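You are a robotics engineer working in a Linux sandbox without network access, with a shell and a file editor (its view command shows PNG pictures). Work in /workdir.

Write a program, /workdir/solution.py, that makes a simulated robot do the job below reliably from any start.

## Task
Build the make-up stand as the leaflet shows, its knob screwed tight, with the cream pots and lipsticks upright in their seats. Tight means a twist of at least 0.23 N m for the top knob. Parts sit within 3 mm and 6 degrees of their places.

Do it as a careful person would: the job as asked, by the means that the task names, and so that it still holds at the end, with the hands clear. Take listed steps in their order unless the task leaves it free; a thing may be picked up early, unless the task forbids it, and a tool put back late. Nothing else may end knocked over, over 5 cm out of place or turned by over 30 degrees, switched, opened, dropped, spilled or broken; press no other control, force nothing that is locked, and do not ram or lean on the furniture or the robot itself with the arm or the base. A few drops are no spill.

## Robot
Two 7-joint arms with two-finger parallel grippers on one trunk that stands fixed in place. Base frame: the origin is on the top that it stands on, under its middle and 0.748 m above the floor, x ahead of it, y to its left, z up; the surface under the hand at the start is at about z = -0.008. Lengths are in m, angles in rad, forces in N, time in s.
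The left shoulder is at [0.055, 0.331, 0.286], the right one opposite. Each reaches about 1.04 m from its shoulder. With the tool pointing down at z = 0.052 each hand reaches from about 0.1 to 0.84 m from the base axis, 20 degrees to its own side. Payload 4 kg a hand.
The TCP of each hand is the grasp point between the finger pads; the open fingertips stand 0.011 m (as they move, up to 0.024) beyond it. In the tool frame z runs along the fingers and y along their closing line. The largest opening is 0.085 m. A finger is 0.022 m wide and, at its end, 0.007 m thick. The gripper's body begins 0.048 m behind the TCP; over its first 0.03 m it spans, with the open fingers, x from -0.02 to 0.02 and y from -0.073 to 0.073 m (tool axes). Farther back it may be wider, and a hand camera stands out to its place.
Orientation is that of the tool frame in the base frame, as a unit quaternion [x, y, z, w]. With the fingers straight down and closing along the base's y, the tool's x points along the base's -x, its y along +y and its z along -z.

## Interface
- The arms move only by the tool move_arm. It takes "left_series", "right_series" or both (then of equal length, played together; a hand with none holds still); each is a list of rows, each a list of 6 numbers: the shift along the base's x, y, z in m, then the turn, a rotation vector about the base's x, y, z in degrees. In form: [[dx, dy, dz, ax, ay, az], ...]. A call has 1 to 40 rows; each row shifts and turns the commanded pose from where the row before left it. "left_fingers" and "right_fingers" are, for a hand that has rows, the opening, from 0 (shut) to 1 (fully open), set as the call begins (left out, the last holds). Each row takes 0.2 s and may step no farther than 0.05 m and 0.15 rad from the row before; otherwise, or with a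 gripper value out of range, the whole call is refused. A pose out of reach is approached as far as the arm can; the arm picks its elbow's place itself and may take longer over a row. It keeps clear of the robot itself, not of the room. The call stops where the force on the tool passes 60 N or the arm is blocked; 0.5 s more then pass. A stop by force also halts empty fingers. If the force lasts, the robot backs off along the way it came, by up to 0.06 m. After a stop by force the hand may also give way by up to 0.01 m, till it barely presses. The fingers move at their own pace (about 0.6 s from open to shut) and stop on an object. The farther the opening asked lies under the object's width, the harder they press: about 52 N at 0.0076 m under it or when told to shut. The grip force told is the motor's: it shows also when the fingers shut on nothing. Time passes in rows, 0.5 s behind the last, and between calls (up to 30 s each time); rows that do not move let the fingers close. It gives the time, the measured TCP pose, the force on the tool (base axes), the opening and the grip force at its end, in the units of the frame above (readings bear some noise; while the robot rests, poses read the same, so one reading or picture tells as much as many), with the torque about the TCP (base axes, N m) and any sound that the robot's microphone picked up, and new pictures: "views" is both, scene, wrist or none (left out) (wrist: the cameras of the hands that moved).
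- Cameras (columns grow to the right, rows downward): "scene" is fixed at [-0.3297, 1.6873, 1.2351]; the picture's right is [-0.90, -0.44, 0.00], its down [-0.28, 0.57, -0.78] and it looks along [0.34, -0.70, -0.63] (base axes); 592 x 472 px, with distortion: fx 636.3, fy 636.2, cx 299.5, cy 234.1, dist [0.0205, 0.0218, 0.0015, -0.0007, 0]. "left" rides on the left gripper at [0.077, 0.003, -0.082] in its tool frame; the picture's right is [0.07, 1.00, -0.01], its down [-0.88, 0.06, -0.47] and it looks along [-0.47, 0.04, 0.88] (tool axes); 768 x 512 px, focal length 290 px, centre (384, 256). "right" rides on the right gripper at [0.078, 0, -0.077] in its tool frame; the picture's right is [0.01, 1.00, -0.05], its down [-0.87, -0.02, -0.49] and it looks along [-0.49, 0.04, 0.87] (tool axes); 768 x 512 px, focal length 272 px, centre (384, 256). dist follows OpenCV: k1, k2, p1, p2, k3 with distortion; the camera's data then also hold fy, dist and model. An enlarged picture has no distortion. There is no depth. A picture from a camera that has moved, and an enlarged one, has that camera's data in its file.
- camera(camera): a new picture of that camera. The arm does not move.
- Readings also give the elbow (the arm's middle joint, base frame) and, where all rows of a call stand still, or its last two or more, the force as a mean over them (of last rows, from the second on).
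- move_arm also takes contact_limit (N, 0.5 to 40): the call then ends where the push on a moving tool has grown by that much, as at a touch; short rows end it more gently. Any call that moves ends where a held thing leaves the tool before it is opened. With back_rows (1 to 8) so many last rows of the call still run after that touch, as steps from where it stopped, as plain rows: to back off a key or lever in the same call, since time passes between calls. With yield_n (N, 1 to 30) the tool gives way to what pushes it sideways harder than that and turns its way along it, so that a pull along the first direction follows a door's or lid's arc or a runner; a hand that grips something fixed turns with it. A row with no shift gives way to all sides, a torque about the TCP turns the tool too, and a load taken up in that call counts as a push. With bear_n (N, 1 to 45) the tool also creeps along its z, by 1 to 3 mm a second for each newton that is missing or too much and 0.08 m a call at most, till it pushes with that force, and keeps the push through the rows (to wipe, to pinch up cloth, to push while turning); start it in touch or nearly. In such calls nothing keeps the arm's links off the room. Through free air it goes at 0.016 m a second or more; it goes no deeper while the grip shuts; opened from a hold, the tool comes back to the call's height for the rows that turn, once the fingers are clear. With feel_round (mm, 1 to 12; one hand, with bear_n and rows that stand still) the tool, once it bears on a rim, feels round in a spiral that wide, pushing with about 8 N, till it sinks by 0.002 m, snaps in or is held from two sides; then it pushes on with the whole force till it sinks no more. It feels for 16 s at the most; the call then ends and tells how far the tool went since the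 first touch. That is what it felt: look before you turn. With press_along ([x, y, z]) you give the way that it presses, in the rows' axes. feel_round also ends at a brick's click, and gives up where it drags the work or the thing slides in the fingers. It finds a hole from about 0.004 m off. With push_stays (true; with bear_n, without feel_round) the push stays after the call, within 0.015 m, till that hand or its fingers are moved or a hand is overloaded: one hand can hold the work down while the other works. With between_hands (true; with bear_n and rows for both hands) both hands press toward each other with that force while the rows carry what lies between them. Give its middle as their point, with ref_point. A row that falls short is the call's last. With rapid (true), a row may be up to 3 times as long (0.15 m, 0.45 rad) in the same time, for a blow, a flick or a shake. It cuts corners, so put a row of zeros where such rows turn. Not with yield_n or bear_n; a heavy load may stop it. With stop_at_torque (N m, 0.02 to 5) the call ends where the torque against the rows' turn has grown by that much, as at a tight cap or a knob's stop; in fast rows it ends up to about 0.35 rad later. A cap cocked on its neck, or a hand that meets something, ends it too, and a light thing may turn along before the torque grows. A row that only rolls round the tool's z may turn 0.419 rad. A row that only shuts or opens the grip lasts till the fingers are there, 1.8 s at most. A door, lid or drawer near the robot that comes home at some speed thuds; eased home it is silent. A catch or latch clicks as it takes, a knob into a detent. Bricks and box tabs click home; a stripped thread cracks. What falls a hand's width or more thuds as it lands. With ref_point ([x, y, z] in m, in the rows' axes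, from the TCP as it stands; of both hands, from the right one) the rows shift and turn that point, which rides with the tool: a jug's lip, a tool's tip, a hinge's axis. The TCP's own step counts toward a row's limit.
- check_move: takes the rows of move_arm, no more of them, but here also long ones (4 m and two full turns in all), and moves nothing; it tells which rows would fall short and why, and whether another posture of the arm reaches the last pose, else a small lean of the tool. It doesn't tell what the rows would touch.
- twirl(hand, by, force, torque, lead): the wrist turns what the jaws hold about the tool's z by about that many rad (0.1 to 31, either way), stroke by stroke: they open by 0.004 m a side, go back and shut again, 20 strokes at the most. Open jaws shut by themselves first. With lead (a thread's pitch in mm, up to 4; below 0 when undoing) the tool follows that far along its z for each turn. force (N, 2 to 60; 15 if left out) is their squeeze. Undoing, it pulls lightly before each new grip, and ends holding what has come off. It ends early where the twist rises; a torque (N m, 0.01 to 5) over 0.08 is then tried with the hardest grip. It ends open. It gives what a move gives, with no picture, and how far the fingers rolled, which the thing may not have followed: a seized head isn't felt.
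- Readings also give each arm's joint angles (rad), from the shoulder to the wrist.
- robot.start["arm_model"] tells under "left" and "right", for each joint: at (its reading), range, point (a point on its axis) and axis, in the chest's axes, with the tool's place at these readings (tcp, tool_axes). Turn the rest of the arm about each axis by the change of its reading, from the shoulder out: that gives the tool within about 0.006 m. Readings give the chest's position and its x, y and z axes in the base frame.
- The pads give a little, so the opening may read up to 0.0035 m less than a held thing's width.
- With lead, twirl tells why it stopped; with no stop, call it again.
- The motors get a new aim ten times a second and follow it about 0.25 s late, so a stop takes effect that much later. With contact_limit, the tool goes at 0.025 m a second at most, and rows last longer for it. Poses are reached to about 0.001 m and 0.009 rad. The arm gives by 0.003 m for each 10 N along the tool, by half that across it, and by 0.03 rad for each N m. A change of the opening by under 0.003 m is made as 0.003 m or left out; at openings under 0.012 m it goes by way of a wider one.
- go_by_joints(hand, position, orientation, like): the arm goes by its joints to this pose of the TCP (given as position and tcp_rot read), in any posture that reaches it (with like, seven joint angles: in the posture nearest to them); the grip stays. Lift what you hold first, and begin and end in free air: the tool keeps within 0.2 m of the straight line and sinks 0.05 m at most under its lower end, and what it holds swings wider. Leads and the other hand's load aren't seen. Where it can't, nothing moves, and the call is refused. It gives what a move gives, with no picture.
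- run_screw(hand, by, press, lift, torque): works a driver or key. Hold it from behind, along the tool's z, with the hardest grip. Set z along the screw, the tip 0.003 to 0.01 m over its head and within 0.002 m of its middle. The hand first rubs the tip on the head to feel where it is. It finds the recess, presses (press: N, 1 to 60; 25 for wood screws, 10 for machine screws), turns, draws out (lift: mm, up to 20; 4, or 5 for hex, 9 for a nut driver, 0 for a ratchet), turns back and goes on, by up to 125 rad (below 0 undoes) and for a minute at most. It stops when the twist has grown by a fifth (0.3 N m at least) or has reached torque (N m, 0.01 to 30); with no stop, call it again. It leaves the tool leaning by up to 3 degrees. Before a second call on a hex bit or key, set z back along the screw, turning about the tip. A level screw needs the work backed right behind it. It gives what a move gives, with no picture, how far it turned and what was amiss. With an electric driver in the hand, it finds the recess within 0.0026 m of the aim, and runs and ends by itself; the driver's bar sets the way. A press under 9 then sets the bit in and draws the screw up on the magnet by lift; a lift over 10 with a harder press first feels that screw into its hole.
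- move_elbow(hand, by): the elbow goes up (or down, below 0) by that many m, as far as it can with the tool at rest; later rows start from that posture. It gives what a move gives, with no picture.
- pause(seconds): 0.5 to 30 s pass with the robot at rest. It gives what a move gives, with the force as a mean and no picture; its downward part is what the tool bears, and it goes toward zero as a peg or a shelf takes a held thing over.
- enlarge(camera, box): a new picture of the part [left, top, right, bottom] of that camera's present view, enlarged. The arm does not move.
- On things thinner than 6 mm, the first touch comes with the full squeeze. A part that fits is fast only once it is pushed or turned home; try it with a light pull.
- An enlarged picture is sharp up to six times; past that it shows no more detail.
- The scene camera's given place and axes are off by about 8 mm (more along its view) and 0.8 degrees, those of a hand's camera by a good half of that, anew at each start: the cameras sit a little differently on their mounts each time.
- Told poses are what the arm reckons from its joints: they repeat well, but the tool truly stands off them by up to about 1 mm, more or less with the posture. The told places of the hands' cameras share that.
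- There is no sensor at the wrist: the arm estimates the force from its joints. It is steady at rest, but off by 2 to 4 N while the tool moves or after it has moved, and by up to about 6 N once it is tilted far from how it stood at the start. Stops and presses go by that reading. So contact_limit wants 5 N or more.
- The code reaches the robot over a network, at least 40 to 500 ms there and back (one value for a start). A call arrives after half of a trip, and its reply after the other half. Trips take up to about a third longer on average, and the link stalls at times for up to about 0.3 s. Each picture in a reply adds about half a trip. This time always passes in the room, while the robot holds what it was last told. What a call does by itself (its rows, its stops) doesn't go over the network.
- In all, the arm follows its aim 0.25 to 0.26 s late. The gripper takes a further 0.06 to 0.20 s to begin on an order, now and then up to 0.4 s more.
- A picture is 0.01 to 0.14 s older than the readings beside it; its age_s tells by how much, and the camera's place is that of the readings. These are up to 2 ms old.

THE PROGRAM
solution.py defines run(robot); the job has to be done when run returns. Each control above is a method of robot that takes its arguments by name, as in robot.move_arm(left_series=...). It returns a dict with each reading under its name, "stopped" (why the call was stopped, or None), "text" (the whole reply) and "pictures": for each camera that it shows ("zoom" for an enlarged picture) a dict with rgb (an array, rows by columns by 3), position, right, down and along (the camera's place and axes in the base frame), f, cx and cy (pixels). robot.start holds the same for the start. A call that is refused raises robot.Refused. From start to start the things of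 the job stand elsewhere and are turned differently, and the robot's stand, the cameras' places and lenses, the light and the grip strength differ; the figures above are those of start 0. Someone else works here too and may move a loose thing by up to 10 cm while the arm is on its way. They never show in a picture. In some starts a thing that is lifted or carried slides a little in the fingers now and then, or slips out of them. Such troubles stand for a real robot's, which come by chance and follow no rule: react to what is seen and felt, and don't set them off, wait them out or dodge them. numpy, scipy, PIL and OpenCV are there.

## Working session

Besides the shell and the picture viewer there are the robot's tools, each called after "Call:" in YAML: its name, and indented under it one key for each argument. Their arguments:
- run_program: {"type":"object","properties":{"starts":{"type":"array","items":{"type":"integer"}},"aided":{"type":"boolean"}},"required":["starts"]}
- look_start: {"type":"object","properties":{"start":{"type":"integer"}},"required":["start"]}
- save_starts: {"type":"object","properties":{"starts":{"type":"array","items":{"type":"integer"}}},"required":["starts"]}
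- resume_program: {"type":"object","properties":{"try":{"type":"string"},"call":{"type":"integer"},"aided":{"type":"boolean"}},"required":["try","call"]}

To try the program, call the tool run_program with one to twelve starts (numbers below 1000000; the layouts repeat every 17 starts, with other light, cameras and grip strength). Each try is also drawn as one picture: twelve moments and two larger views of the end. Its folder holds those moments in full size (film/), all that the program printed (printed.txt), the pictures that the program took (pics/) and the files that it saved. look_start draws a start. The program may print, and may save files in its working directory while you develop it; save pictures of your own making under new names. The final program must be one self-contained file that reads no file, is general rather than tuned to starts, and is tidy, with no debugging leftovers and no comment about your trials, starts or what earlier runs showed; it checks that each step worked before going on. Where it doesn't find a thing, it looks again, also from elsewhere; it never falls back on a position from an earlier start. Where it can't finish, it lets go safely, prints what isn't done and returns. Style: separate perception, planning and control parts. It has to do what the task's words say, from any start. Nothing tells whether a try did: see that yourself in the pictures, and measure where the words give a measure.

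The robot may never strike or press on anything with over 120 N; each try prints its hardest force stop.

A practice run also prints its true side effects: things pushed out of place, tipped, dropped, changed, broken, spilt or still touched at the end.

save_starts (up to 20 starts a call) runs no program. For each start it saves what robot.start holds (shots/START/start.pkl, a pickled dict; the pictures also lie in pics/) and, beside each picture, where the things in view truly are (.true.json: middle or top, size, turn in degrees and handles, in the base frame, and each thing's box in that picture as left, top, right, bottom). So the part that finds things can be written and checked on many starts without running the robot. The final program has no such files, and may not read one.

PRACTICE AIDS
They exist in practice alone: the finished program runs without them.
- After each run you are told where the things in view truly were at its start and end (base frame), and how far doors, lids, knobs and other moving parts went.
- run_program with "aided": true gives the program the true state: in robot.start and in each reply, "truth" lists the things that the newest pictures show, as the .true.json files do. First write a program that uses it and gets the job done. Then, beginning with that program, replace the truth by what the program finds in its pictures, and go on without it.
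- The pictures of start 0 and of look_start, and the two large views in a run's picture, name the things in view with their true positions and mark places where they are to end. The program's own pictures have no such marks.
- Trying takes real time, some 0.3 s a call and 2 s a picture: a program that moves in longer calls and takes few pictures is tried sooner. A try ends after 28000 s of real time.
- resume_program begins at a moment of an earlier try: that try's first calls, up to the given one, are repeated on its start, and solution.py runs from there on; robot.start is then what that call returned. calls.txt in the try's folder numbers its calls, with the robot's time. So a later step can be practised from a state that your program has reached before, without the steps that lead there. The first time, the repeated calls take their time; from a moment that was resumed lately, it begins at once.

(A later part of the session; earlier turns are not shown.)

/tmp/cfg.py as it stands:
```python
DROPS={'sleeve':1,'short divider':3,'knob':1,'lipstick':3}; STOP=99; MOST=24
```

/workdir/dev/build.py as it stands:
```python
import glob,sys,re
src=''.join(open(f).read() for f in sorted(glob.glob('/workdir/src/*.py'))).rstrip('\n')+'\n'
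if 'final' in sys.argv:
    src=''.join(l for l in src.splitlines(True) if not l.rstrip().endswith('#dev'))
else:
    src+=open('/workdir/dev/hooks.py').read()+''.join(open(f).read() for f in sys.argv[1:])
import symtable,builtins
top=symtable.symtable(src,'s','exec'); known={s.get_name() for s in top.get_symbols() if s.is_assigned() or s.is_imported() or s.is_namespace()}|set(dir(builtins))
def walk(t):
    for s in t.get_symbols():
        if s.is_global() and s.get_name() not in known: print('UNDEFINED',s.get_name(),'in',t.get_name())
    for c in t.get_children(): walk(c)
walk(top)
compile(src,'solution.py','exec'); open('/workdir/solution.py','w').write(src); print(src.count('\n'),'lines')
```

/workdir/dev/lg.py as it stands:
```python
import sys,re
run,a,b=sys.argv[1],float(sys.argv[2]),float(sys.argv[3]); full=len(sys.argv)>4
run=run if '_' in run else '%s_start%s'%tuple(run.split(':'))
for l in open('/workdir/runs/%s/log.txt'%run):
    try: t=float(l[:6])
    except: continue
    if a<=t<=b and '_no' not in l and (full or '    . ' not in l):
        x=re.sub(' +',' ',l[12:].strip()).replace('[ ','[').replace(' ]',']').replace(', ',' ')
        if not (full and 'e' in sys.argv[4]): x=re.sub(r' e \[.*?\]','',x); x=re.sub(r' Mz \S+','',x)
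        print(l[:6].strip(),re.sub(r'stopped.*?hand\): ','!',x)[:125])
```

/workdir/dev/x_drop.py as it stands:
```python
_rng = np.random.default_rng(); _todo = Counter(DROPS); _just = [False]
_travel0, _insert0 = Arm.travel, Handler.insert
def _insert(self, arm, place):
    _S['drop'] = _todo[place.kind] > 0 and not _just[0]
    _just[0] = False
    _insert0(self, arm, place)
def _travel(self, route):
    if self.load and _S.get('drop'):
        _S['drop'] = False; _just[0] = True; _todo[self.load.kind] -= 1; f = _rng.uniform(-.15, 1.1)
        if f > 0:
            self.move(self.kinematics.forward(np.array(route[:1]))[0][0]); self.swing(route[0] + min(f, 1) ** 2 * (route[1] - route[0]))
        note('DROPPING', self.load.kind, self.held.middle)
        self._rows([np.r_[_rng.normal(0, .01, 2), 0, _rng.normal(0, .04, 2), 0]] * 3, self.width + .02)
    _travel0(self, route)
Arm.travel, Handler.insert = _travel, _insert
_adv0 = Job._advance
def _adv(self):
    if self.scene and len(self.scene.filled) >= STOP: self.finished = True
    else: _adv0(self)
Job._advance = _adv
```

Call:
run_program:
  starts: [228,229,230,231,232,233,234]

```text
start 228: the program ran to its end; ended at 1374 s after 873 calls; force stops 0; side effects: none; picture: runs/035_start228/film.png
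truly, at the start (base frame, m): stand foot middle [0.433, 0.1, 0.079], turned -73.0 degrees; large tier middle [0.52, 0.312, 0.01], turned -108.0 degrees; small tier middle [0.46, -0.275, 0.01], turned -100.0 degrees; square sleeve middle [0.527, 0.031, 0.033], turned -161.0 degrees; long divider middle [0.254, 0.254, 0.021], turned 9.0 degrees; long divider middle [0.269, 0.22, 0.021], turned 10.0 degrees; long divider middle [0.265, 0.183, 0.021], turned 9.0 degrees; long divider middle [0.27, 0.147, 0.021], turned 9.0 degrees; short divider middle [0.308, -0.179, 0.017], turned -16.0 degrees; short divider middle [0.298, -0.214, 0.017], turned -16.0 degrees; short divider middle [0.281, -0.247, 0.017], turned -14.0 degrees; short divider middle [0.285, -0.285, 0.017], turned -16.0 degrees; cream pot middle [0.444, -0.05, 0.014], turned 159.0 degrees; lipstick middle [0.26, -0.078, 0.031], turned 60.0 degrees; cream pot middle [0.49, -0.157, 0.014], turned -57.0 degrees; lipstick middle [0.209, -0.047, 0.031], turned -112.0 degrees
truly, at the end (base frame, m): stand foot middle [0.38, 0.001, 0.079], turned -93.0 degrees; large tier middle [0.38, 0.0, 0.028], turned -93.0 degrees; small tier middle [0.38, 0.001, 0.134], turned -95.0 degrees; square sleeve middle [0.38, 0.001, 0.081], turned 177.0 degrees; long divider middle [0.325, 0.003, 0.038], turned 177.0 degrees; long divider middle [0.378, -0.055, 0.038], turned -93.0 degrees; long divider middle [0.382, 0.055, 0.038], turned 87.0 degrees; long divider middle [0.436, -0.003, 0.038], turned -3.0 degrees; short divider middle [0.424, -0.002, 0.14], turned -5.0 degrees; short divider middle [0.376, -0.041, 0.14], turned 85.0 degrees; short divider middle [0.383, 0.045, 0.14], turned 85.0 degrees; short divider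 middle [0.338, 0.005, 0.14], turned -5.0 degrees; cream pot middle [0.42, -0.043, 0.036], turned -168.0 degrees; lipstick middle [0.344, -0.03, 0.159], turned 81.0 degrees; cream pot middle [0.341, 0.044, 0.036], turned -156.0 degrees; lipstick middle [0.417, 0.032, 0.159], turned -110.0 degrees
Trying again: the large tier is no longer where it was.
Trying again: the small tier slipped out of the fingers.
Trying again: the small tier slipped out of the fingers.

start 229: the program ran to its end; ended at 1616 s after 934 calls; force stops 0; side effects: none; picture: runs/035_start229/film.png
truly, at the start (base frame, m): stand foot middle [0.412, 0.388, 0.073], turned 119.0 degrees; large tier middle [0.527, 0.75, 0.008], turned -86.0 degrees; small tier middle [0.454, 0.146, 0.008], turned -120.0 degrees; square sleeve middle [0.358, 0.521, 0.029], turned 101.0 degrees; long divider middle [0.279, 0.837, 0.018], turned 33.0 degrees; long divider middle [0.297, 0.808, 0.018], turned 33.0 degrees; long divider middle [0.316, 0.78, 0.018], turned 33.0 degrees; long divider middle [0.335, 0.751, 0.018], turned 33.0 degrees; short divider middle [0.175, 0.226, 0.014], turned 27.0 degrees; short divider middle [0.191, 0.196, 0.014], turned 27.0 degrees; short divider middle [0.206, 0.165, 0.014], turned 27.0 degrees; short divider middle [0.221, 0.135, 0.014], turned 27.0 degrees; cream pot middle [0.183, 0.526, 0.012], turned -38.0 degrees; lipstick middle [0.154, 0.409, 0.028], turned 19.0 degrees; cream pot middle [0.261, 0.322, 0.012], turned -106.0 degrees; lipstick middle [0.21, 0.477, 0.028], turned -4.0 degrees
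truly, at the end (base frame, m): stand foot middle [0.359, 0.319, 0.073], turned 90.0 degrees; large tier middle [0.359, 0.318, 0.025], turned 180.0 degrees; small tier middle [0.454, 0.146, 0.008], turned -120.0 degrees; square sleeve middle [0.358, 0.521, 0.029], turned 101.0 degrees; long divider middle [0.359, 0.371, 0.034], turned -90.0 degrees; long divider middle [0.154, 0.251, 0.003], turned -153.0 degrees; long divider middle [0.359, 0.266, 0.034], turned -90.0 degrees; long divider middle [0.411, 0.318, 0.034], turned 0.0 degrees; short divider middle [0.189, 0.23, 0.014], turned 27.0 degrees; short divider middle [0.192, 0.193, 0.014], turned 27.0 degrees; short divider middle [0.206, 0.165, 0.014], turned 27.0 degrees; short divider middle [0.222, 0.134, 0.014], turned 27.0 degrees; cream pot middle [0.183, 0.526, 0.012], turned -38.0 degrees; lipstick middle [0.154, 0.409, 0.028], turned 19.0 degrees; cream pot middle [0.43, 0.539, 0.012], turned -68.0 degrees; lipstick middle [0.21, 0.477, 0.028], turned -4.0 degrees
Trying again: the pot is no longer where it was.
Trying again: the foot needs another grip than it seemed to.
Trying again: the long divider slipped out of the fingers.
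Trying again: the long divider slipped out of the fingers.
Trying again: the long divider slipped out of the fingers.
Trying again: the fingers met something on their way to the long divider.
Trying again: the fingers met something on their way to the long divider.
Trying again: the fingers did not get hold of the long divider.
Trying again: the long divider needs another grip than it seemed to.
Trying again: no hand has room to move the long divider.
Trying again: no hand has room to move the long divider.
Trying again: no hand has room to move the long divider.
Trying again: no hand has room to move the long divider.
Trying again: no hand has room to move the long divider.
Trying again: no hand has room to move the long divider.
Trying again: no hand has room to move the long divider.
Trying again: no hand has room to move the long divider.
Trying again: no hand has room to move the long divider.
Trying again: no hand has room to move the long divider.
Trying again: no hand has room to move the long divider.
Trying again: no hand has room to move the long divider.
Not done: 1 x long divider, 4 x pot, 1 x sleeve, 1 x small tier, 4 x short divider, 1 x knob, 4 x lipstick, tightening the knob

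start 230: the program ran to its end; ended at 1466 s after 938 calls; force stops 0; side effects: none; picture: runs/035_start230/film.png
truly, at the start (base frame, m): stand foot middle [0.33, 0.121, 0.068], turned -58.0 degrees; large tier middle [0.477, 0.322, 0.004], turned -96.0 degrees; small tier middle [0.369, -0.307, 0.004], turned -66.0 degrees; square sleeve middle [0.136, -0.216, 0.025], turned 114.0 degrees; long divider middle [0.219, -0.236, 0.015], turned -7.0 degrees; long divider middle [0.207, -0.269, 0.015], turned 174.0 degrees; long divider middle [0.323, 0.315, 0.015], turned 2.0 degrees; long divider middle [0.199, -0.335, 0.015], turned -7.0 degrees; short divider middle [0.311, 0.382, 0.011], turned 1.0 degrees; short divider middle [0.322, 0.349, 0.011], turned -179.0 degrees; short divider middle [0.209, -0.303, 0.011], turned -8.0 degrees; short divider middle [0.324, 0.281, 0.011], turned 1.0 degrees; cream pot middle [0.135, -0.124, 0.008], turned -33.0 degrees; lipstick middle [0.267, -0.079, 0.024], turned 69.0 degrees; cream pot middle [0.415, -0.082, 0.008], turned -11.0 degrees; lipstick middle [0.191, 0.176, 0.024], turned -2.0 degrees
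truly, at the end (base frame, m): large tier middle [0.332, 0.116, 0.021], turned -153.0 degrees; small tier middle [0.332, 0.116, 0.12], turned -65.0 degrees; long divider middle [0.308, 0.162, 0.03], turned 117.0 degrees; long divider middle [0.378, 0.14, 0.03], turned -153.0 degrees; long divider middle [0.286, 0.091, 0.03], turned -153.0 degrees; short divider middle [0.369, 0.133, 0.125], turned 25.0 degrees; short divider middle [0.315, 0.152, 0.125], turned 115.0 degrees; short divider middle [0.349, 0.08, 0.125], turned -65.0 degrees; short divider middle [0.296, 0.099, 0.125], turned 25.0 degrees; lipstick middle [0.317, 0.074, 0.143], turned 82.0 degrees; cream pot middle [0.28, 0.132, 0.029], turned 5.0 degrees; lipstick middle [0.348, 0.157, 0.143], turned 8.0 degrees; cream pot middle [0.315, 0.064, 0.029], turned 56.0 degrees; lipstick middle [0.373, 0.1, 0.143], turned 64.0 degrees; cream pot middle [0.349, 0.168, 0.029], turned 118.0 degrees; lipstick middle [0.291, 0.131, 0.143], turned 26.0 degrees
Trying again: the knob does not get tight.

start 231: the program ran to its end; ended at 1013 s after 713 calls; force stops 0; side effects: none; picture: runs/035_start231/film.png
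truly, at the start (base frame, m): stand foot middle [0.292, 0.115, 0.074], turned -75.0 degrees; large tier middle [0.55, 0.441, 0.008], turned -96.0 degrees; small tier middle [0.427, -0.161, 0.008], turned 117.0 degrees; square sleeve middle [0.117, 0.26, 0.03], turned 179.0 degrees; long divider middle [0.378, 0.451, 0.019], turned -6.0 degrees; long divider middle [0.375, 0.416, 0.019], turned -6.0 degrees; long divider middle [0.137, -0.172, 0.019], turned 147.0 degrees; long divider middle [0.156, -0.142, 0.019], turned -33.0 degrees; short divider middle [0.193, -0.084, 0.015], turned -33.0 degrees; short divider middle [0.18, -0.116, 0.015], turned -34.0 degrees; short divider middle [0.367, 0.347, 0.015], turned -6.0 degrees; short divider middle [0.371, 0.382, 0.015], turned 174.0 degrees; cream pot middle [0.099, 0.141, 0.012], turned 8.0 degrees; lipstick middle [0.443, 0.2, 0.029], turned -1.0 degrees; cream pot middle [0.23, 0.504, 0.012], turned -144.0 degrees; lipstick middle [0.455, 0.101, 0.029], turned 25.0 degrees
truly, at the end (base frame, m): large tier middle [0.298, 0.113, 0.026], turned -81.0 degrees; small tier middle [0.298, 0.114, 0.127], turned -171.0 degrees; square sleeve middle [0.298, 0.114, 0.076], turned -171.0 degrees; long divider middle [0.351, 0.122, 0.035], turned 9.0 degrees; long divider middle [0.246, 0.105, 0.035], turned -171.0 degrees; long divider middle [0.307, 0.06, 0.035], turned 99.0 degrees; long divider middle [0.29, 0.167, 0.035], turned 99.0 degrees; short divider middle [0.292, 0.154, 0.133], turned -81.0 degrees; short divider middle [0.304, 0.073, 0.133], turned -81.0 degrees; short divider middle [0.339, 0.12, 0.133], turned 9.0 degrees; short divider middle [0.258, 0.108, 0.133], turned -171.0 degrees; cream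 pot middle [0.253, 0.147, 0.033], turned -37.0 degrees; lipstick middle [0.324, 0.15, 0.151], turned -5.0 degrees; cream pot middle [0.266, 0.068, 0.033], turned 126.0 degrees; lipstick middle [0.272, 0.078, 0.151], turned 15.0 degrees; cream pot middle [0.332, 0.16, 0.033], turned -34.0 degrees

start 232: the program ran to its end; ended at 1500 s after 775 calls; force stops 0; side effects: none; picture: runs/035_start232/film.png
truly, at the start (base frame, m): stand foot middle [0.289, -0.036, 0.073], turned -117.0 degrees; large tier middle [0.476, 0.206, 0.007], turned -91.0 degrees; small tier middle [0.547, -0.404, 0.007], turned 80.0 degrees; square sleeve middle [0.324, -0.163, 0.029], turned 176.0 degrees; long divider middle [0.272, -0.342, 0.017], turned -5.0 degrees; long divider middle [0.281, -0.308, 0.017], turned 177.0 degrees; long divider middle [0.311, 0.194, 0.017], turned -5.0 degrees; long divider middle [0.325, 0.263, 0.017], turned -3.0 degrees; short divider middle [0.281, -0.238, 0.014], turned -5.0 degrees; short divider middle [0.278, -0.273, 0.014], turned -5.0 degrees; short divider middle [0.314, 0.228, 0.014], turned 175.0 degrees; short divider middle [0.308, 0.159, 0.014], turned -5.0 degrees; cream pot middle [0.099, 0.131, 0.011], turned 155.0 degrees; lipstick middle [0.387, -0.159, 0.027], turned -124.0 degrees; cream pot middle [0.424, 0.058, 0.011], turned -46.0 degrees; lipstick middle [0.356, -0.289, 0.027], turned -143.0 degrees
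truly, at the end (base frame, m): stand foot middle [0.288, -0.035, 0.073], turned -120.0 degrees; large tier middle [0.288, -0.036, 0.024], turned -120.0 degrees; small tier middle [0.288, -0.035, 0.126], turned 152.0 degrees; square sleeve middle [0.289, -0.035, 0.075], turned 151.0 degrees; long divider middle [0.242, -0.009, 0.034], turned 150.0 degrees; long divider middle [0.315, 0.011, 0.034], turned -120.0 degrees; long divider middle [0.262, -0.082, 0.034], turned -120.0 degrees; long divider middle [0.335, -0.063, 0.034], turned -30.0 degrees; short divider middle [0.269, -0.071, 0.131], turned 62.0 degrees; short divider middle [0.325, -0.055, 0.131], turned -28.0 degrees; short divider middle [0.307, 0.001, 0.131], turned 62.0 degrees; short divider middle [0.251, -0.016, 0.131], turned -28.0 degrees; cream pot middle [0.304, -0.09, 0.032], turned 51.0 degrees; lipstick middle [0.245, -0.048, 0.15], turned -82.0 degrees; cream pot middle [0.233, -0.051, 0.032], turned -49.0 degrees; lipstick middle [0.332, -0.022, 0.15], turned -71.0 degrees
Trying again: the long divider slipped out of the fingers.

start 233: the program ran to its end; ended at 1207 s after 833 calls; force stops 0; side effects: none; picture: runs/035_start233/film.png
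truly, at the start (base frame, m): stand foot middle [0.24, -0.009, 0.087], turned 99.0 degrees; large tier middle [0.525, 0.292, 0.016], turned -88.0 degrees; small tier middle [0.454, -0.286, 0.016], turned -120.0 degrees; square sleeve middle [0.371, -0.076, 0.039], turned 123.0 degrees; long divider middle [0.282, 0.324, 0.027], turned 18.0 degrees; long divider middle [0.294, 0.288, 0.027], turned 18.0 degrees; long divider middle [0.306, 0.252, 0.027], turned 18.0 degrees; long divider middle [0.325, 0.22, 0.027], turned 18.0 degrees; short divider middle [0.264, -0.199, 0.023], turned 26.0 degrees; short divider middle [0.28, -0.233, 0.023], turned 26.0 degrees; short divider middle [0.297, -0.267, 0.023], turned 26.0 degrees; short divider middle [0.323, -0.295, 0.023], turned 26.0 degrees; cream pot middle [0.497, 0.021, 0.02], turned 124.0 degrees; lipstick middle [0.129, -0.185, 0.038], turned 34.0 degrees; cream pot middle [0.214, 0.417, 0.02], turned -114.0 degrees; lipstick middle [0.169, -0.302, 0.038], turned -135.0 degrees
truly, at the end (base frame, m): stand foot middle [0.26, 0.0, 0.087], turned 132.0 degrees; large tier middle [0.26, -0.001, 0.034], turned -138.0 degrees; small tier middle [0.261, 0.0, 0.144], turned -138.0 degrees; square sleeve middle [0.26, -0.001, 0.089], turned 132.0 degrees; long divider middle [0.302, 0.038, 0.045], turned 42.0 degrees; long divider middle [0.217, -0.04, 0.045], turned -138.0 degrees; long divider middle [0.299, -0.044, 0.045], turned -48.0 degrees; long divider middle [0.221, 0.042, 0.045], turned 132.0 degrees; short divider middle [0.23, 0.033, 0.151], turned 132.0 degrees; short divider middle [0.228, -0.03, 0.151], turned 42.0 degrees; short divider middle [0.293, 0.029, 0.151], turned 42.0 degrees;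 short divider middle [0.291, -0.034, 0.151], turned -48.0 degrees; cream pot middle [0.321, -0.004, 0.043], turned 56.0 degrees; lipstick middle [0.212, 0.001, 0.171], turned 92.0 degrees; cream pot middle [0.263, 0.061, 0.043], turned 26.0 degrees; lipstick middle [0.31, -0.003, 0.171], turned -171.0 degrees
Trying again: the long divider slipped out of the fingers.
Trying again: the pot is no longer where it was.
Trying again: the small tier slipped out of the fingers.
Trying again: the short divider slipped out of the fingers.

start 234: the program ran to its end; ended at 1586 s after 827 calls; force stops 0; side effects: none; picture: runs/035_start234/film.png
truly, at the start (base frame, m): stand foot middle [0.358, -0.029, 0.082], turned 15.0 degrees; large tier middle [0.456, 0.356, 0.009], turned -83.0 degrees; small tier middle [0.387, -0.25, 0.009], turned -74.0 degrees; square sleeve middle [0.501, -0.096, 0.033], turned 119.0 degrees; long divider middle [0.211, 0.426, 0.02], turned -5.0 degrees; long divider middle [0.207, 0.388, 0.02], turned -5.0 degrees; long divider middle [0.204, 0.349, 0.02], turned -5.0 degrees; long divider middle [0.201, 0.311, 0.02], turned -5.0 degrees; short divider middle [0.211, -0.116, 0.016], turned 6.0 degrees; short divider middle [0.215, -0.154, 0.016], turned 6.0 degrees; short divider middle [0.216, -0.194, 0.016], turned 6.0 degrees; short divider middle [0.223, -0.231, 0.016], turned 6.0 degrees; cream pot middle [0.321, 0.175, 0.013], turned 58.0 degrees; lipstick middle [0.201, 0.023, 0.031], turned -28.0 degrees; cream pot middle [0.218, 0.231, 0.013], turned 106.0 degrees; lipstick middle [0.212, 0.065, 0.031], turned -76.0 degrees
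truly, at the end (base frame, m): large tier middle [0.322, 0.0, 0.028], turned 0.0 degrees; small tier middle [0.321, 0.0, 0.141], turned -90.0 degrees; square sleeve middle [0.321, 0.0, 0.084], turned 90.0 degrees; long divider middle [0.262, 0.001, 0.039], turned 180.0 degrees; long divider middle [0.322, -0.059, 0.039], turned -90.0 degrees; long divider middle [0.322, 0.06, 0.039], turned 90.0 degrees; long divider middle [0.382, 0.0, 0.039], turned 0.0 degrees; short divider middle [0.321, -0.046, 0.147], turned 90.0 degrees; short divider middle [0.275, 0.0, 0.147], turned 0.0 degrees; short divider middle [0.32, 0.046, 0.147], turned 90.0 degrees; short divider middle [0.366, 0.001, 0.147], turned 0.0 degrees; cream pot middle [0.366, -0.044, 0.037], turned 74.0 degrees; lipstick middle [0.356, 0.036, 0.168], turned 7.0 degrees; cream pot middle [0.277, -0.044, 0.037], turned -43.0 degrees; lipstick middle [0.285, -0.036, 0.168], turned -32.0 degrees; cream pot middle [0.277, 0.045, 0.037], turned 20.0 degrees
Trying again: the pot is no longer where it was.
```

View /workdir/runs/035_start229/film.png

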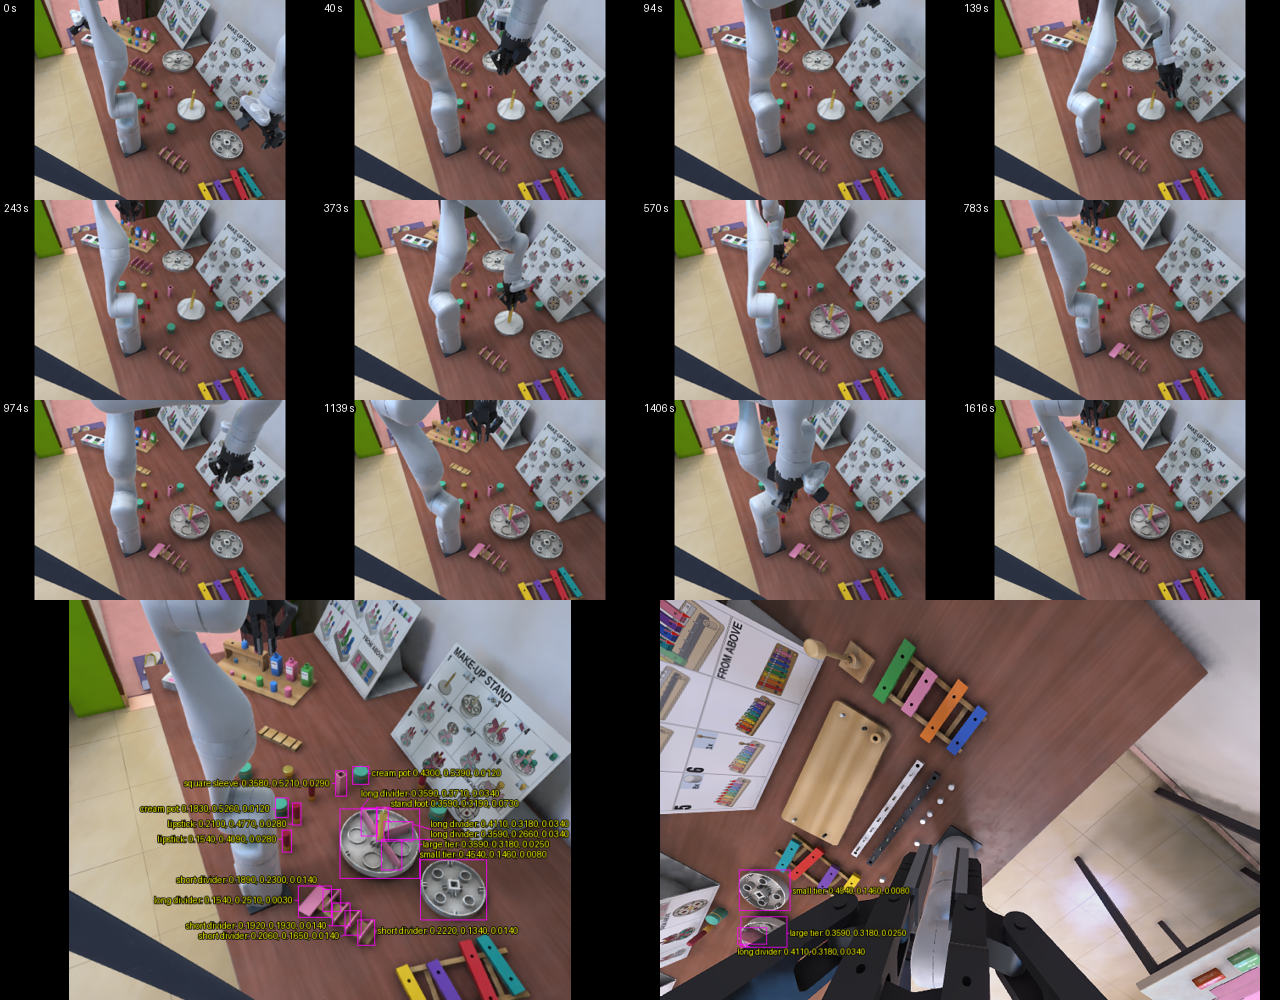

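```bash
cd /workdir/runs/035_start229 && ls; head -c 1200 calls.txt; echo; grep -n "left the tool\|thud" calls.txt | cut -c1-260 | head
```

```text
calls.txt
film
film.png
pics
printed.txt
solution.py
1 1.5 s move_arm
2 2.8 s move_arm
3 2.9 s camera
4 3.0 s enlarge
5 3.1 s camera
6 3.2 s enlarge
7 8.4 s go_by_joints
8 12.5 s go_by_joints
9 14.8 s go_by_joints
10 17.1 s go_by_joints
11 17.1 s camera
12 17.3 s enlarge
13 20.9 s go_by_joints
14 21.0 s camera
15 21.1 s enlarge
16 23.8 s go_by_joints
17 23.9 s camera
18 24.0 s enlarge
19 27.4 s go_by_joints
20 27.4 s camera
21 27.6 s enlarge
22 30.2 s go_by_joints
23 32.3 s go_by_joints
24 32.4 s camera
25 32.5 s enlarge
26 34.5 s move_arm
27 37.1 s go_by_joints
28 39.8 s go_by_joints
29 42.1 s go_by_joints
30 44.5 s go_by_joints
31 46.6 s go_by_joints
32 47.8 s move_arm
33 47.8 s camera
34 48.0 s enlarge
35 50.9 s go_by_joints
36 50.9 s camera
37 51.0 s enlarge
38 54.5 s go_by_joints
39 54.6 s camera
40 54.7 s enlarge
41 57.8 s go_by_joints
42 57.8 s camera
43 58.0 s enlarge
44 61.1 s go_by_joints
45 61.1 s camera
46 61.2 s enlarge
47 65.6 s go_by_joints
48 68.8 s go_by_joints
49 69.5 s move_arm
50 69.6 s enlarge
51 71.7 s move_arm
52 74.4 s go_by_joints
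53 77.4 s go_by_joints
54 79.2 s move_arm
55 79.3 s enlarge
56 81.8 s move_arm
57 84.5 s go_by_joints
58 87.2 s go_by_joints
59 87.3 s enlarge
60 90.3 s move_arm
61 93.8 s go_by_joi
```

```bash
cd /workdir && cp solution.py dev/final_v1.py && echo "MOST=30" > /tmp/cfg.py && python dev/build.py /tmp/cfg.py dev/x_job.py
```

```text
2820 lines
```

Call:
run_program:
  starts: [229,230]
  aided: true

```text
start 229: the program ran to its end; ended at 1221 s after 828 calls; force stops 0; side effects: none; picture: runs/036_start229/film.png
truly, at the start (base frame, m): stand foot middle [0.412, 0.388, 0.073], turned 119.0 degrees; large tier middle [0.527, 0.75, 0.008], turned -86.0 degrees; small tier middle [0.454, 0.146, 0.008], turned -120.0 degrees; square sleeve middle [0.358, 0.521, 0.029], turned 101.0 degrees; long divider middle [0.279, 0.837, 0.018], turned 33.0 degrees; long divider middle [0.297, 0.808, 0.018], turned 33.0 degrees; long divider middle [0.316, 0.78, 0.018], turned 33.0 degrees; long divider middle [0.335, 0.751, 0.018], turned 33.0 degrees; short divider middle [0.175, 0.226, 0.014], turned 27.0 degrees; short divider middle [0.191, 0.196, 0.014], turned 27.0 degrees; short divider middle [0.206, 0.165, 0.014], turned 27.0 degrees; short divider middle [0.221, 0.135, 0.014], turned 27.0 degrees; cream pot middle [0.183, 0.526, 0.012], turned -38.0 degrees; lipstick middle [0.154, 0.409, 0.028], turned 19.0 degrees; cream pot middle [0.261, 0.322, 0.012], turned -106.0 degrees; lipstick middle [0.21, 0.477, 0.028], turned -4.0 degrees
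truly, at the end (base frame, m): large tier middle [0.423, 0.389, 0.025], turned -70.0 degrees; small tier middle [0.424, 0.388, 0.124], turned -68.0 degrees; square sleeve middle [0.423, 0.388, 0.075], turned 23.0 degrees; long divider middle [0.442, 0.34, 0.034], turned 110.0 degrees; long divider middle [0.405, 0.438, 0.034], turned -70.0 degrees; long divider middle [0.374, 0.37, 0.034], turned -160.0 degrees; long divider middle [0.473, 0.407, 0.034], turned 20.0 degrees; short divider middle [0.408, 0.425, 0.13], turned 112.0 degrees; short divider middle [0.439, 0.351, 0.13], turned -67.0 degrees; short divider middle [0.387, 0.373, 0.13], turned 22.0 degrees; short divider middle [0.46, 0.404, 0.13], turned 22.0 degrees; cream pot middle [0.447, 0.439, 0.032], turned -63.0 degrees; lipstick middle [0.441, 0.429, 0.148], turned 61.0 degrees; cream pot middle [0.4, 0.338, 0.032], turned 163.0 degrees; lipstick middle [0.383, 0.406, 0.148], turned -17.0 degrees; cream pot middle [0.474, 0.365, 0.032], turned 143.0 degrees
Trying again: the foot slipped out of the fingers.
Trying again: the long divider slipped out of the fingers.
Trying again: no hand has room to move the lipstick.
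t 1205 cpu 115 rss 410

start 230: the program ran to its end; ended at 1342 s after 881 calls; force stops 0; side effects: none; picture: runs/036_start230/film.png
truly, at the start (base frame, m): stand foot middle [0.33, 0.121, 0.068], turned -58.0 degrees; large tier middle [0.477, 0.322, 0.004], turned -96.0 degrees; small tier middle [0.369, -0.307, 0.004], turned -66.0 degrees; square sleeve middle [0.136, -0.216, 0.025], turned 114.0 degrees; long divider middle [0.219, -0.236, 0.015], turned -7.0 degrees; long divider middle [0.207, -0.269, 0.015], turned 174.0 degrees; long divider middle [0.323, 0.315, 0.015], turned 2.0 degrees; long divider middle [0.199, -0.335, 0.015], turned -7.0 degrees; short divider middle [0.311, 0.382, 0.011], turned 1.0 degrees; short divider middle [0.322, 0.349, 0.011], turned -179.0 degrees; short divider middle [0.209, -0.303, 0.011], turned -8.0 degrees; short divider middle [0.324, 0.281, 0.011], turned 1.0 degrees; cream pot middle [0.135, -0.124, 0.008], turned -33.0 degrees; lipstick middle [0.267, -0.079, 0.024], turned 69.0 degrees; cream pot middle [0.415, -0.082, 0.008], turned -11.0 degrees; lipstick middle [0.191, 0.176, 0.024], turned -2.0 degrees
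truly, at the end (base frame, m): large tier middle [0.331, 0.118, 0.021], turned -153.0 degrees; small tier middle [0.332, 0.117, 0.12], turned -64.0 degrees; square sleeve middle [0.332, 0.117, 0.07], turned 26.0 degrees; long divider middle [0.355, 0.072, 0.03], turned -63.0 degrees; long divider middle [0.286, 0.094, 0.03], turned 27.0 degrees; long divider middle [0.307, 0.164, 0.03], turned -63.0 degrees; long divider middle [0.378, 0.141, 0.03], turned 27.0 degrees; short divider middle [0.368, 0.134, 0.125], turned 26.0 degrees; short divider middle [0.314, 0.153, 0.125], turned 116.0 degrees; short divider middle [0.349, 0.081, 0.125], turned -64.0 degrees; short divider middle [0.296, 0.1, 0.125], turned 26.0 degrees; cream pot middle [0.314, 0.066, 0.029], turned -142.0 degrees; lipstick middle [0.318, 0.076, 0.143], turned 87.0 degrees; cream pot middle [0.382, 0.101, 0.029], turned 42.0 degrees; lipstick middle [0.347, 0.158, 0.143], turned 11.0 degrees; cream pot middle [0.347, 0.17, 0.029], turned 133.0 degrees
Trying again: the pot is no longer where it was.
t 1327 cpu 108 rss 461
```

```bash
cd /workdir/runs/035_start230 && awk '{k=$4; if(k!=p){if(n>12)print s" .. "$1" "p" x"n" t="$2; n=0; s=$1}; p=k; n++}' calls.txt; ls pics | grep png | awk -F_ '$1>600' | tr '\n' ' ' | cut -c1-1500; cat /workdir/dev/mont.py; cat /workdir/dev/resume.py; cat /workdir/dev/hooks.py
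```

```text
633 .. 777 move_arm x144 t=1248.5
796 .. 833 move_arm x37 t=1331.8
603_zoom.png 607_zoom.png 611_zoom.png 613_zoom.png 620_left.png 622_zoom.png 624_zoom.png 626_zoom.png 634_zoom.png 635_zoom.png 639_zoom.png 643_zoom.png 645_zoom.png 650_left.png 651_zoom.png 653_zoom.png 661_zoom.png 662_zoom.png 663_zoom.png 667_zoom.png 670_zoom.png 677_zoom.png 683_zoom.png 684_zoom.png 845_zoom.png 852_zoom.png 853_zoom.png 892_zoom.png 893_zoom.png 900_left.png 902_left.png 903_zoom.png 907_left.png 908_zoom.png 910_zoom.png 918_zoom.png 919_zoom.png 923_zoom.png 926_zoom.png 931_left.png 932_zoom.png 934_zoom.png 942_zoom.png 943_zoom.png 947_zoom.png 950_zoom.png 954_left.png 955_zoom.png 957_zoom.png 965_zoom.png 966_zoom.png 970_zoom.png 973_zoom.png 976_left.png 977_zoom.png 979_zoom.png 987_zoom.png 988_zoom.png 992_zoom.png 996_zoom.png 
import sys
from PIL import Image
def mont(files,cols,out='/tmp/m.png',scale=1.0):
    ims=[Image.open(f).convert('RGB') if isinstance(f,str) else Image.fromarray(f) for f in files]
    W=max(i.size[0] for i in ims);H=max(i.size[1] for i in ims)
    rows=(len(ims)+cols-1)//cols
    m=Image.new('RGB',(W*cols,H*rows))
    for i,im in enumerate(ims): m.paste(im,((i%cols)*W,(i//cols)*H))
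    if scale!=1: m=m.resize((int(m.size[0]*scale),int(m.size[1]*scale)),Image.LANCZOS)
    m.save(out)
if __name__=='__main__':
    mont(sys.argv[4:],int(sys.argv[2]),sys.argv[1],float(sys.argv[3]))
# python dev/resume.py 027_start3 trouble1 [cfg text] -> builds solution.py and prints the call to resume from
import sys,re,os
run,name=sys.argv[1:3]; T=[float(l[:6]) for l in open(f'/workdir/runs/{run}/log.txt') if 'TROUBLE' in l]
t=T[int(name[7:])-1] if name!='scene' else [float(l[:6]) for l in open(f'/workdir/runs/{run}/log.txt') if 'SITE' in l][0]
n=max(int(l.split()[0]) for l in open(f'/workdir/runs/{run}/calls.txt') if float(l.split()[1])<=t+.01)
open('/tmp/cfg.py','w').write(f'RESUME={(run,name)!r}; DROPS={{}}; STOP=99\n'+' '.join(sys.argv[3:])+'\n')
os.system('cd /workdir && python dev/build.py /tmp/cfg.py dev/x_job.py dev/x_drop.py dev/x_resume.py'); print('call',n)

import time as _time, pickle as _pickle, os as _os
np.set_printoptions(precision=3, suppress=True, linewidth=220)
_LOG = open('log.txt', 'w'); _S = dict(t=0, n=0, calls=0)
def note(*a): print('%6.1f %5.1f' % (_S['t'], _time.process_time()), *a, file=_LOG, flush=True)
def trace(arm, r):
    _S['t'] = r['time_s']; h = arm.name
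    extra = [l for l in r['text'].split('\n') if 'heard' in l or 'reach' in l]
    aim = _S.get('aim' + h); e = (arm.pose[:3, 3] - aim) * 1e3 if aim is not None else np.zeros(3)
    if r['stopped']: _S['aim' + h] = arm.pose[:3, 3].copy()
    note('   .', h[0], (arm.pose[:3, 3] * 1e3).round(1), 'e', e.round(1), 'F', r[h + '_wrist_force'], 'w %.1f g %.1f Mz %.2f' % (arm.width * 1e3, arm.squeeze, arm.twist), (r['stopped'] or '')[:75], *extra)
_order0 = Arm._order
def _order(self, control, **k):
    h = self.name; aim = _S.get('aim' + h, self.pose[:3, 3])
    _S['aim' + h] = np.array(k['position']) if 'position' in k else aim + np.sum(k.get(h + '_series', [[0] * 3]), 0)[:3]
    return _order0(self, control, **k)
Arm._order = _order
def shot(tag, view, thing, fit=None, others=(), taken=True):
    tag += '' if taken else '_no'; _S['n'] += 1; _os.makedirs('o', exist_ok=True); im = view.rgb.copy()
    for t, col in ((thing, (255, 0, 0)), (thing.at(fit.pose) if fit else None, (0, 255, 0))):
        if t is None: continue
        for p in view.project(apply(t.pose, Edges(t, view, others).local)):
            cv2.circle(im, tuple(int(round(x * 16)) for x in p), 20, col, -1, cv2.LINE_AA, 4)
    if taken: cv2.imwrite('o/%03d_%s.jpg' % (_S['n'], tag), im[..., ::-1])
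    _pickle.dump(dict(told=view.told, camera=view.camera, f=view.focal, thing=(thing.kind, thing.pose), fit=fit and fit.pose, others=[(t.kind, t.pose) for t in others],
                      screens=[(t.kind, t.pose, t.shape.solids[3].frame[1, 3] if t.kind == 'hand' else 0) for t in view.screens]), open('o/%03d.pkl' % _S['n'], 'wb'))
    if fit:
        d = np.r_[(thing.at(fit.pose).middle - thing.middle) * 1e3, difference(fit.pose, thing.pose)[3:] / DEG]
        note('FIT %03d' % _S['n'], tag, thing.kind, 'q %.2f w %.2f n %d' % (fit.quality, fit.weakest, fit.count), d.round(1))
def keep(name, scout):
    sc = scout.scene
    if name is None: _S['tr'] = _S.get('tr', 0) + 1; name = 'trouble%d' % _S['tr']
    if not sc: return
    _pickle.dump(dict(tops=sc.room.tops, border=sc.room.border, level=sc.room.level, scale=sc.unit / MM, stand=sc.stand,
                      loose=[(t.kind, t.pose) for t in sc.loose], racks=[t.pose for t in sc.racks], last=[(t.kind, t.pose) for t in sc.last_seen], filled=[sc.places.index(p) for p in sc.filled],
                      arms={a.name: dict(joints=a.joints, rest=a.rest, correction=a.correction, mount=a.mount, palette=vars(a.palette)) for a in scout.arms}), open(name + '.pkl', 'wb'))
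```

```bash
cd /workdir && grep -n "TIGHTEN" runs/036_start230/log.txt; t=$(grep TIGHTEN runs/036_start230/log.txt | awk '{print int($1)}'); python dev/lg.py 036:230 $t $((t+140)) fe | cut -c1-150 | head -80
```

```text
673: 923.3  96.5 TIGHTEN right 0.0035285192768352716 0.8824260864552653
923.3 . l [340.2 127.2 218.5] e [0.1 -0.2 0.6] F [-0.2 0.7 -0.3] w 38.1 g 0.1 Mz -0.24
923.3 FIT 122 left knob q 0.85 w 0.69 n 180 [-0.5 -0.2 1.9 -0.4 -0.5 -0.2]
923.3 LEFT knob off [-0.4 -0.3 1.9 -0.4 -0.5 -0.2]
923.3 TIGHTEN right 0.0035285192768352716 0.8824260864552653
926.7 . l [246. 132.9 218.4] e [0.3 -0.2 0.1] F [-0.7 1.1 2.2] w 38.1 g 0.0 Mz -0.11
929.6 . l [235.9 61.3 281.3] e [-0.5 0.3 0.3] F [-1.9 1.7 0.2] w 38.1 g 0.0 Mz -0.10
931.6 . l [237.3 61.6 80.7] e [0.4 0.9 -0.1] F [-3.9 1.5 1.5] w 38.1 g 0.1 Mz -0.18
932.7 . l [237.4 61.6 80.9] e [0.5 0.9 0.1] F [-3.8 1.5 1.5] w 16.0 g 0.0 Mz -0.17
932.7 FIT 123 stand large tier q 0.64 w 0.59 n 480 [-0.1 0.4 -0.3 0.1 0. 1.3]
934.0 . l [237.4 58.5 80.] e [0.2 0.3 -0.6] F [-2.0 1.0 1.6] w 16.0 g 0.2 Mz 0.01
936.1 . l [256. 71.6 54.4] e [-0.3 0.3 -0.] F [-3.2 0.7 1.5] w 16.0 g 0.0 Mz -0.04
937.1 . l [256. 71.6 54.3] e [-0.3 0.3 -0.1] F [-2.7 0.7 -0.1] w 8.0 g 0.0 Mz -0.05
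940.5 . r [477.7 -327.2 369.3] e [0.3 0.6 -0.5] F [0.3 -1.0 -1.0] w 14.1 g 0.0 Mz 0.02
943.8 . r [331.4 122.6 241.7] e [-0.3 0.6 -0.5] F [0.7 -0.2 1.1] w 14.1 g 0.0 Mz -0.01
944.9 . r [331.7 122.4 241.8] e [-0. 0.4 -0.4] F [0.8 -0.2 1.1] w 38.1 g 0.1 Mz 0.00
944.9 FIT 124 stand small tier q 0.76 w 0.66 n 962 [-0. -0.3 0.4 -0. 0.2 -0.7]
944.9 FIT 125 knob knob q 0.84 w 0.70 n 152 [-0.5 0.1 8.4 -0. -0. 0.]
946.9 . r [331.6 121.6 201.5] e [0.3 -0.2 -0.5] F [0.4 0.4 0.8] w 38.1 g 0.1 Mz 0.03
949.1 . r [332. 122.1 201.6] e [0.7 0.3 -0.4] F [-0.4 -0.2 -0.2] w 38.1 g 0.0 Mz -0.05
950.6 . r [330.1 121.7 180.6] e [-0.4 -0.1 -0.4] F [-0.2 -0.4 0.3] w 38.1 g 0.1 Mz 0.02
951.9 . r [330.2 121.9 180.8] e [-0.3 0.1 -0.2] F [1.2 -0.8 0.4] w 29.6 g 40.4 Mz 0.04
960.6 . r [329.9 121.5 179.7] e [-0.6 -0.3 -0.4] F [-1.4 -1.1 0.0] w 29.6 g 40.5 Mz 0.01
961.6 . r [330.3 121.4 181.2] e [-0.2 -0.4 1.1] F [0.3 -1.2 0.2] w 38.1 g 0.1 Mz 0.01
966.9 . r [331. 121.8 181.6] e [0.5 -0. 1.5] F [-0.4 -1.5 -1.1] w 38.1 g 0.1 Mz -0.06
967.8 . r [330.8 121.8 179.] e [0.1 -0.3 0.7] F [0.7 -0.7 1.5] w 38.1 g 0.0 Mz 0.00
968.8 . r [330.6 122.1 179.2] e [-0.1 -0. 0.9] F [1.9 -0.9 2.0] w 29.6 g 38.1 Mz 0.00
979.0 . r [330.5 122.2 178.1] e [-0.2 0.1 0.7] F [0.2 0.7 -2.2] w 29.6 g 38.4 Mz -0.05
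980.9 . r [330.6 122.2 179.] e [-0.1 0.1 1.6] F [0.6 -0.9 0.0] w 38.1 g 0.0 Mz -0.03
986.0 . r [331.1 122. 178.9] e [0.4 -0.1 1.5] F [0.5 -0.2 -0.1] w 38.1 g 0.0 Mz 0.02
986.9 . r [330.6 122.3 178.7] e [-0.2 0. 1.4] F [-0.2 -0.4 0.7] w 38.1 g 0.0 Mz 0.04
988.0 . r [330.7 122.2 178.7] e [-0.1 -0.1 1.4] F [0.0 -0.4 0.7] w 30.1 g 39.7 Mz 0.04
998.3 . r [330.3 121.9 177.3] e [-0.5 -0.4 0.9] F [1.0 -0.3 -1.8] w 30.1 g 33.6 Mz 0.02
1000.2 . r [330.5 122.3 178.6] e [-0.3 0. 2.2] F [1.2 -0.4 0.4] w 38.1 g 0.0 Mz 0.05
1005.4 . r [330.6 121.9 178.5] e [-0.2 -0.4 2.1] F [1.1 -1.5 1.1] w 38.1 g 0.0 Mz 0.02
1006.2 . r [331.2 121.6 177.7] e [-0.3 -0.9 1.9] F [0.5 -1.4 -0.4] w 38.1 g 0.1 Mz 0.01
1007.5 . r [331.2 122.6 177.8] e [-0.3 0.1 2.] F [-0.8 -1.2 0.8] w 29.6 g 39.6 Mz 0.04
1017.0 . r [331.2 122.1 176.6] e [-0.3 -0.4 1.7] F [0.7 -0.6 -4.0] w 29.6 g 39.2 Mz 0.02
1019.2 . r [331.3 122.1 175.5] e [-0.2 -0.4 0.6] F [-0.2 -0.1 0.1] w 38.1 g 0.1 Mz 0.03
1024.4 . r [332. 122.7 178.7] e [0.5 0.2 3.8] F [0.7 -1.6 -0.2] w 38.1 g 0.1 Mz 0.05
1025.3 . r [330.4 121.5 176.5] e [-0.3 -0.5 3.2] F [1.6 -1.0 0.7] w 38.1 g 0.0 Mz 0.08
1026.6 . r [330.4 121.3 176.6] e [-0.3 -0.7 3.3] F [0.3 -1.9 0.7] w 29.6 g 39.0 Mz 0.10
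1036.0 . r [330.6 121.5 175.4] e [-0.1 -0.5 3.] F [1.3 -1.3 -1.4] w 29.6 g 39.0 Mz -0.06
1037.8 . r [330.6 121.8 176.6] e [-0.1 -0.2 4.2] F [-0.6 -1.6 1.2] w 38.1 g 0.1 Mz -0.01
1043.0 . r [330.4 121.8 175.5] e [-0.3 -0.2 3.1] F [0.5 -0.1 -0.3] w 38.1 g 0.1 Mz 0.04
1043.8 . r [331.1 122. 177.] e [-0.4 -0.3 4.] F [1.2 -0.3 -1.4] w 38.1 g 0.0 Mz 0.06
1045.1 . r [331.1 122.2 176.7] e [-0.4 -0.1 3.7] F [-0.3 1.1 -0.9] w 30.1 g 40.4 Mz 0.02
1053.8 . r [332. 122.3 176.2] e [0.5 0. 4.1] F [0.0 0.0 0.5] w 30.1 g 40.4 Mz -0.06
1054.8 . r [331.8 122.3 177.1] e [0.3 0. 5.] F [0.1 0.2 -0.4] w 37.1 g 0.1 Mz -0.06
1060.0 . r [330.8 122.2 177.] e [-0.7 -0.1 4.9] F [0.5 -1.8 -0.3] w 37.1 g 0.0 Mz 0.02
1060.9 . r [331.7 122.1 175.5] e [-0.3 -0.1 5.1] F [0.2 -1.0 -0.2] w 37.1 g 0.0 Mz 0.05
1062.2 . r [332. 121.8 175.8] e [0. -0.4 5.4] F [0.5 -1.7 2.4] w 29.6 g 39.1 Mz 0.03
```

```bash
cd /workdir/runs/035_start230 && sed -n '630,835p' calls.txt | awk '{printf "%s:%.1f ", $1, $2-p; p=$2} END{print ""}'; cd pics; python /workdir/dev/mont.py /tmp/m.png 4 0.5 670_zoom.png 684_zoom.png 853_zoom.png 893_zoom.png 677_zoom.png 683_zoom.png 845_zoom.png 852_zoom.png
```

```text
630:953.2 631:0.1 632:0.7 633:1.3 634:2.4 635:1.6 636:1.2 637:8.7 638:1.1 639:5.1 640:0.8 641:1.1 642:9.5 643:1.8 644:5.0 645:0.8 646:1.3 647:8.7 648:1.0 649:5.0 650:0.9 651:1.1 652:9.5 653:1.1 654:5.0 655:0.8 656:1.3 657:11.8 658:1.9 659:5.0 660:0.9 661:1.2 662:8.7 663:1.6 664:4.9 665:0.9 666:2.0 667:8.7 668:2.2 669:4.9 670:0.8 671:1.1 672:11.4 673:2.1 674:5.0 675:0.8 676:1.1 677:9.4 678:2.1 679:4.9 680:0.9 681:1.5 682:4.3 683:1.1 684:1.1 685:1.1 686:1.0 687:1.1 688:1.1 689:1.8 690:1.1 691:1.0 692:1.1 693:1.1 694:1.2 695:1.1 696:1.1 697:1.8 698:3.3 699:0.8 700:1.1 701:1.1 702:1.1 703:1.1 704:1.0 705:1.1 706:1.1 707:1.1 708:1.5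 709:1.1 710:1.0 711:1.1 712:1.1 713:1.1 714:1.0 715:1.1 716:1.9 717:2.0 718:0.8 719:1.1 720:1.1 721:1.0 722:1.1 723:1.1 724:1.0 725:1.6 726:1.1 727:1.1 728:1.1 729:1.5 730:1.1 731:1.1 732:1.0 733:1.1 734:1.1 735:1.2 736:1.6 737:0.8 738:1.3 739:1.1 740:1.0 741:1.1 742:1.1 743:1.1 744:1.8 745:1.8 746:1.1 747:1.1 748:1.0 749:1.1 750:1.1 751:1.1 752:1.1 753:1.1 754:1.9 755:1.5 756:0.8 757:1.3 758:1.1 759:1.0 760:1.1 761:1.1 762:1.0 763:1.8 764:1.9 765:1.3 766:1.1 767:1.1 768:1.1 769:1.1 770:1.0 771:1.1 772:1.0 773:1.9 774:1.2 775:0.9 776:3.4 777:2.5 778:3.6 779:3.7 780:3.8 781:1.1 782:1.1 783:4.0 784:4.1 785:1.6 786:1.3 787:0.2 788:1.2 789:2.1 790:1.1 791:3.4 792:3.2 793:1.1 794:0.1 795:0.8 796:1.2 797:2.5 798:1.5 799:1.1 800:1.1 801:1.1 802:1.0 803:1.1 804:1.8 805:1.1 806:1.2 807:1.1 808:1.1 809:1.0 810:1.1 811:1.1 812:1.1 813:1.1 814:1.2 815:1.8 816:2.0 817:0.9 818:1.1 819:1.0 820:1.1 821:1.6 822:1.1 823:1.0 824:1.1 825:1.2 826:1.1 827:1.1 828:1.1 829:1.0 830:1.1 831:1.7 832:1.1 833:0.2 834:0.7 835:1.5 
```

View /tmp/m.png

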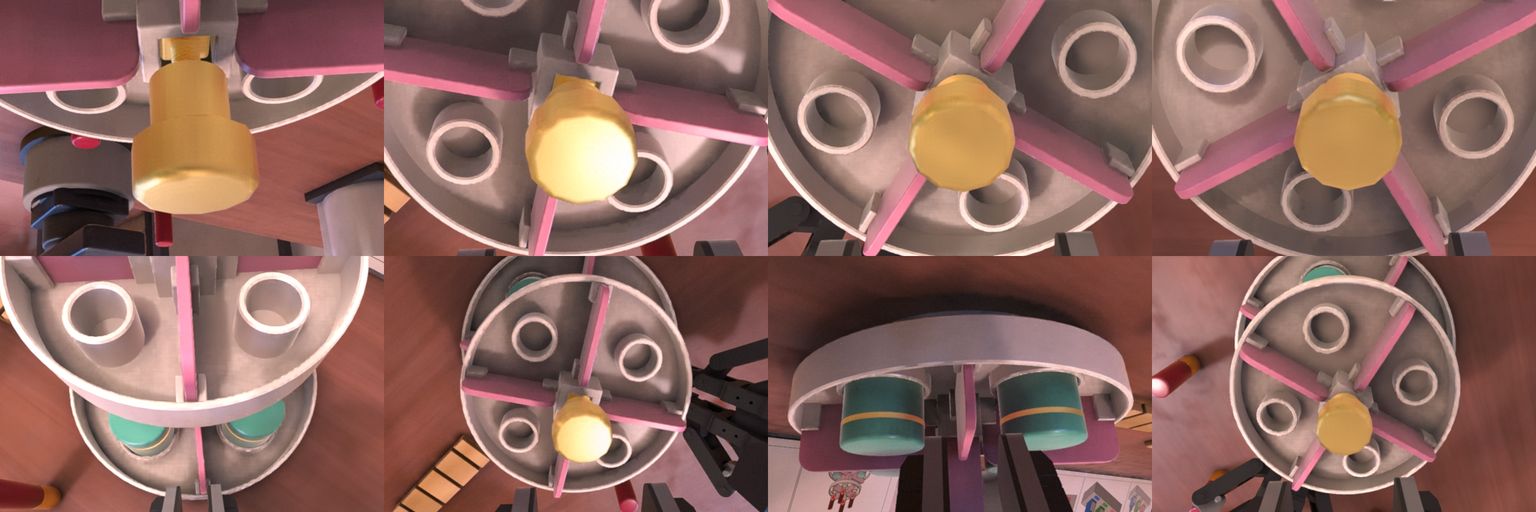

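```bash
cd /workdir && cat > solution.py <<'E'
def run(robot):
    s = robot.start
    h = 'left' if s['left_position'][2] > s['right_position'][2] else 'right'
    def mv(rows, **k):
        k = {(h + '_fingers' if a == 'f' else a): b for a, b in k.items()}
        r = robot.move_arm(**{h + '_series': rows}, **k); return r
    def show(tag, rs): print(tag, ' '.join('%.2f' % r[h + '_moment'][2] for r in rs), 'g', rs[-1][h + '_gripper_force'], rs[-1][h + '_width'])
    show('start', [s]); w = s[h + '_width']
    inch = [[0, 0, 0, 0, 0, -1.72]] * 2; z = [[0] * 6]
    show('inch', [mv(inch) for _ in range(14)])
    for name, f in (('shut', 0.), ('8', (w - .0075) / .085), ('14', (w - .014) / .085)):
        show('open', [mv(z, f=(w + .008) / .085)]); mv([[0, 0, 0, 0, 0, 15]] * 5)
        show('free', [mv(inch) for _ in range(6)])
        show(name, [mv(z, f=f)]); show('inch', [mv(inch) for _ in range(16)])
E
```

```text
(no output)
```

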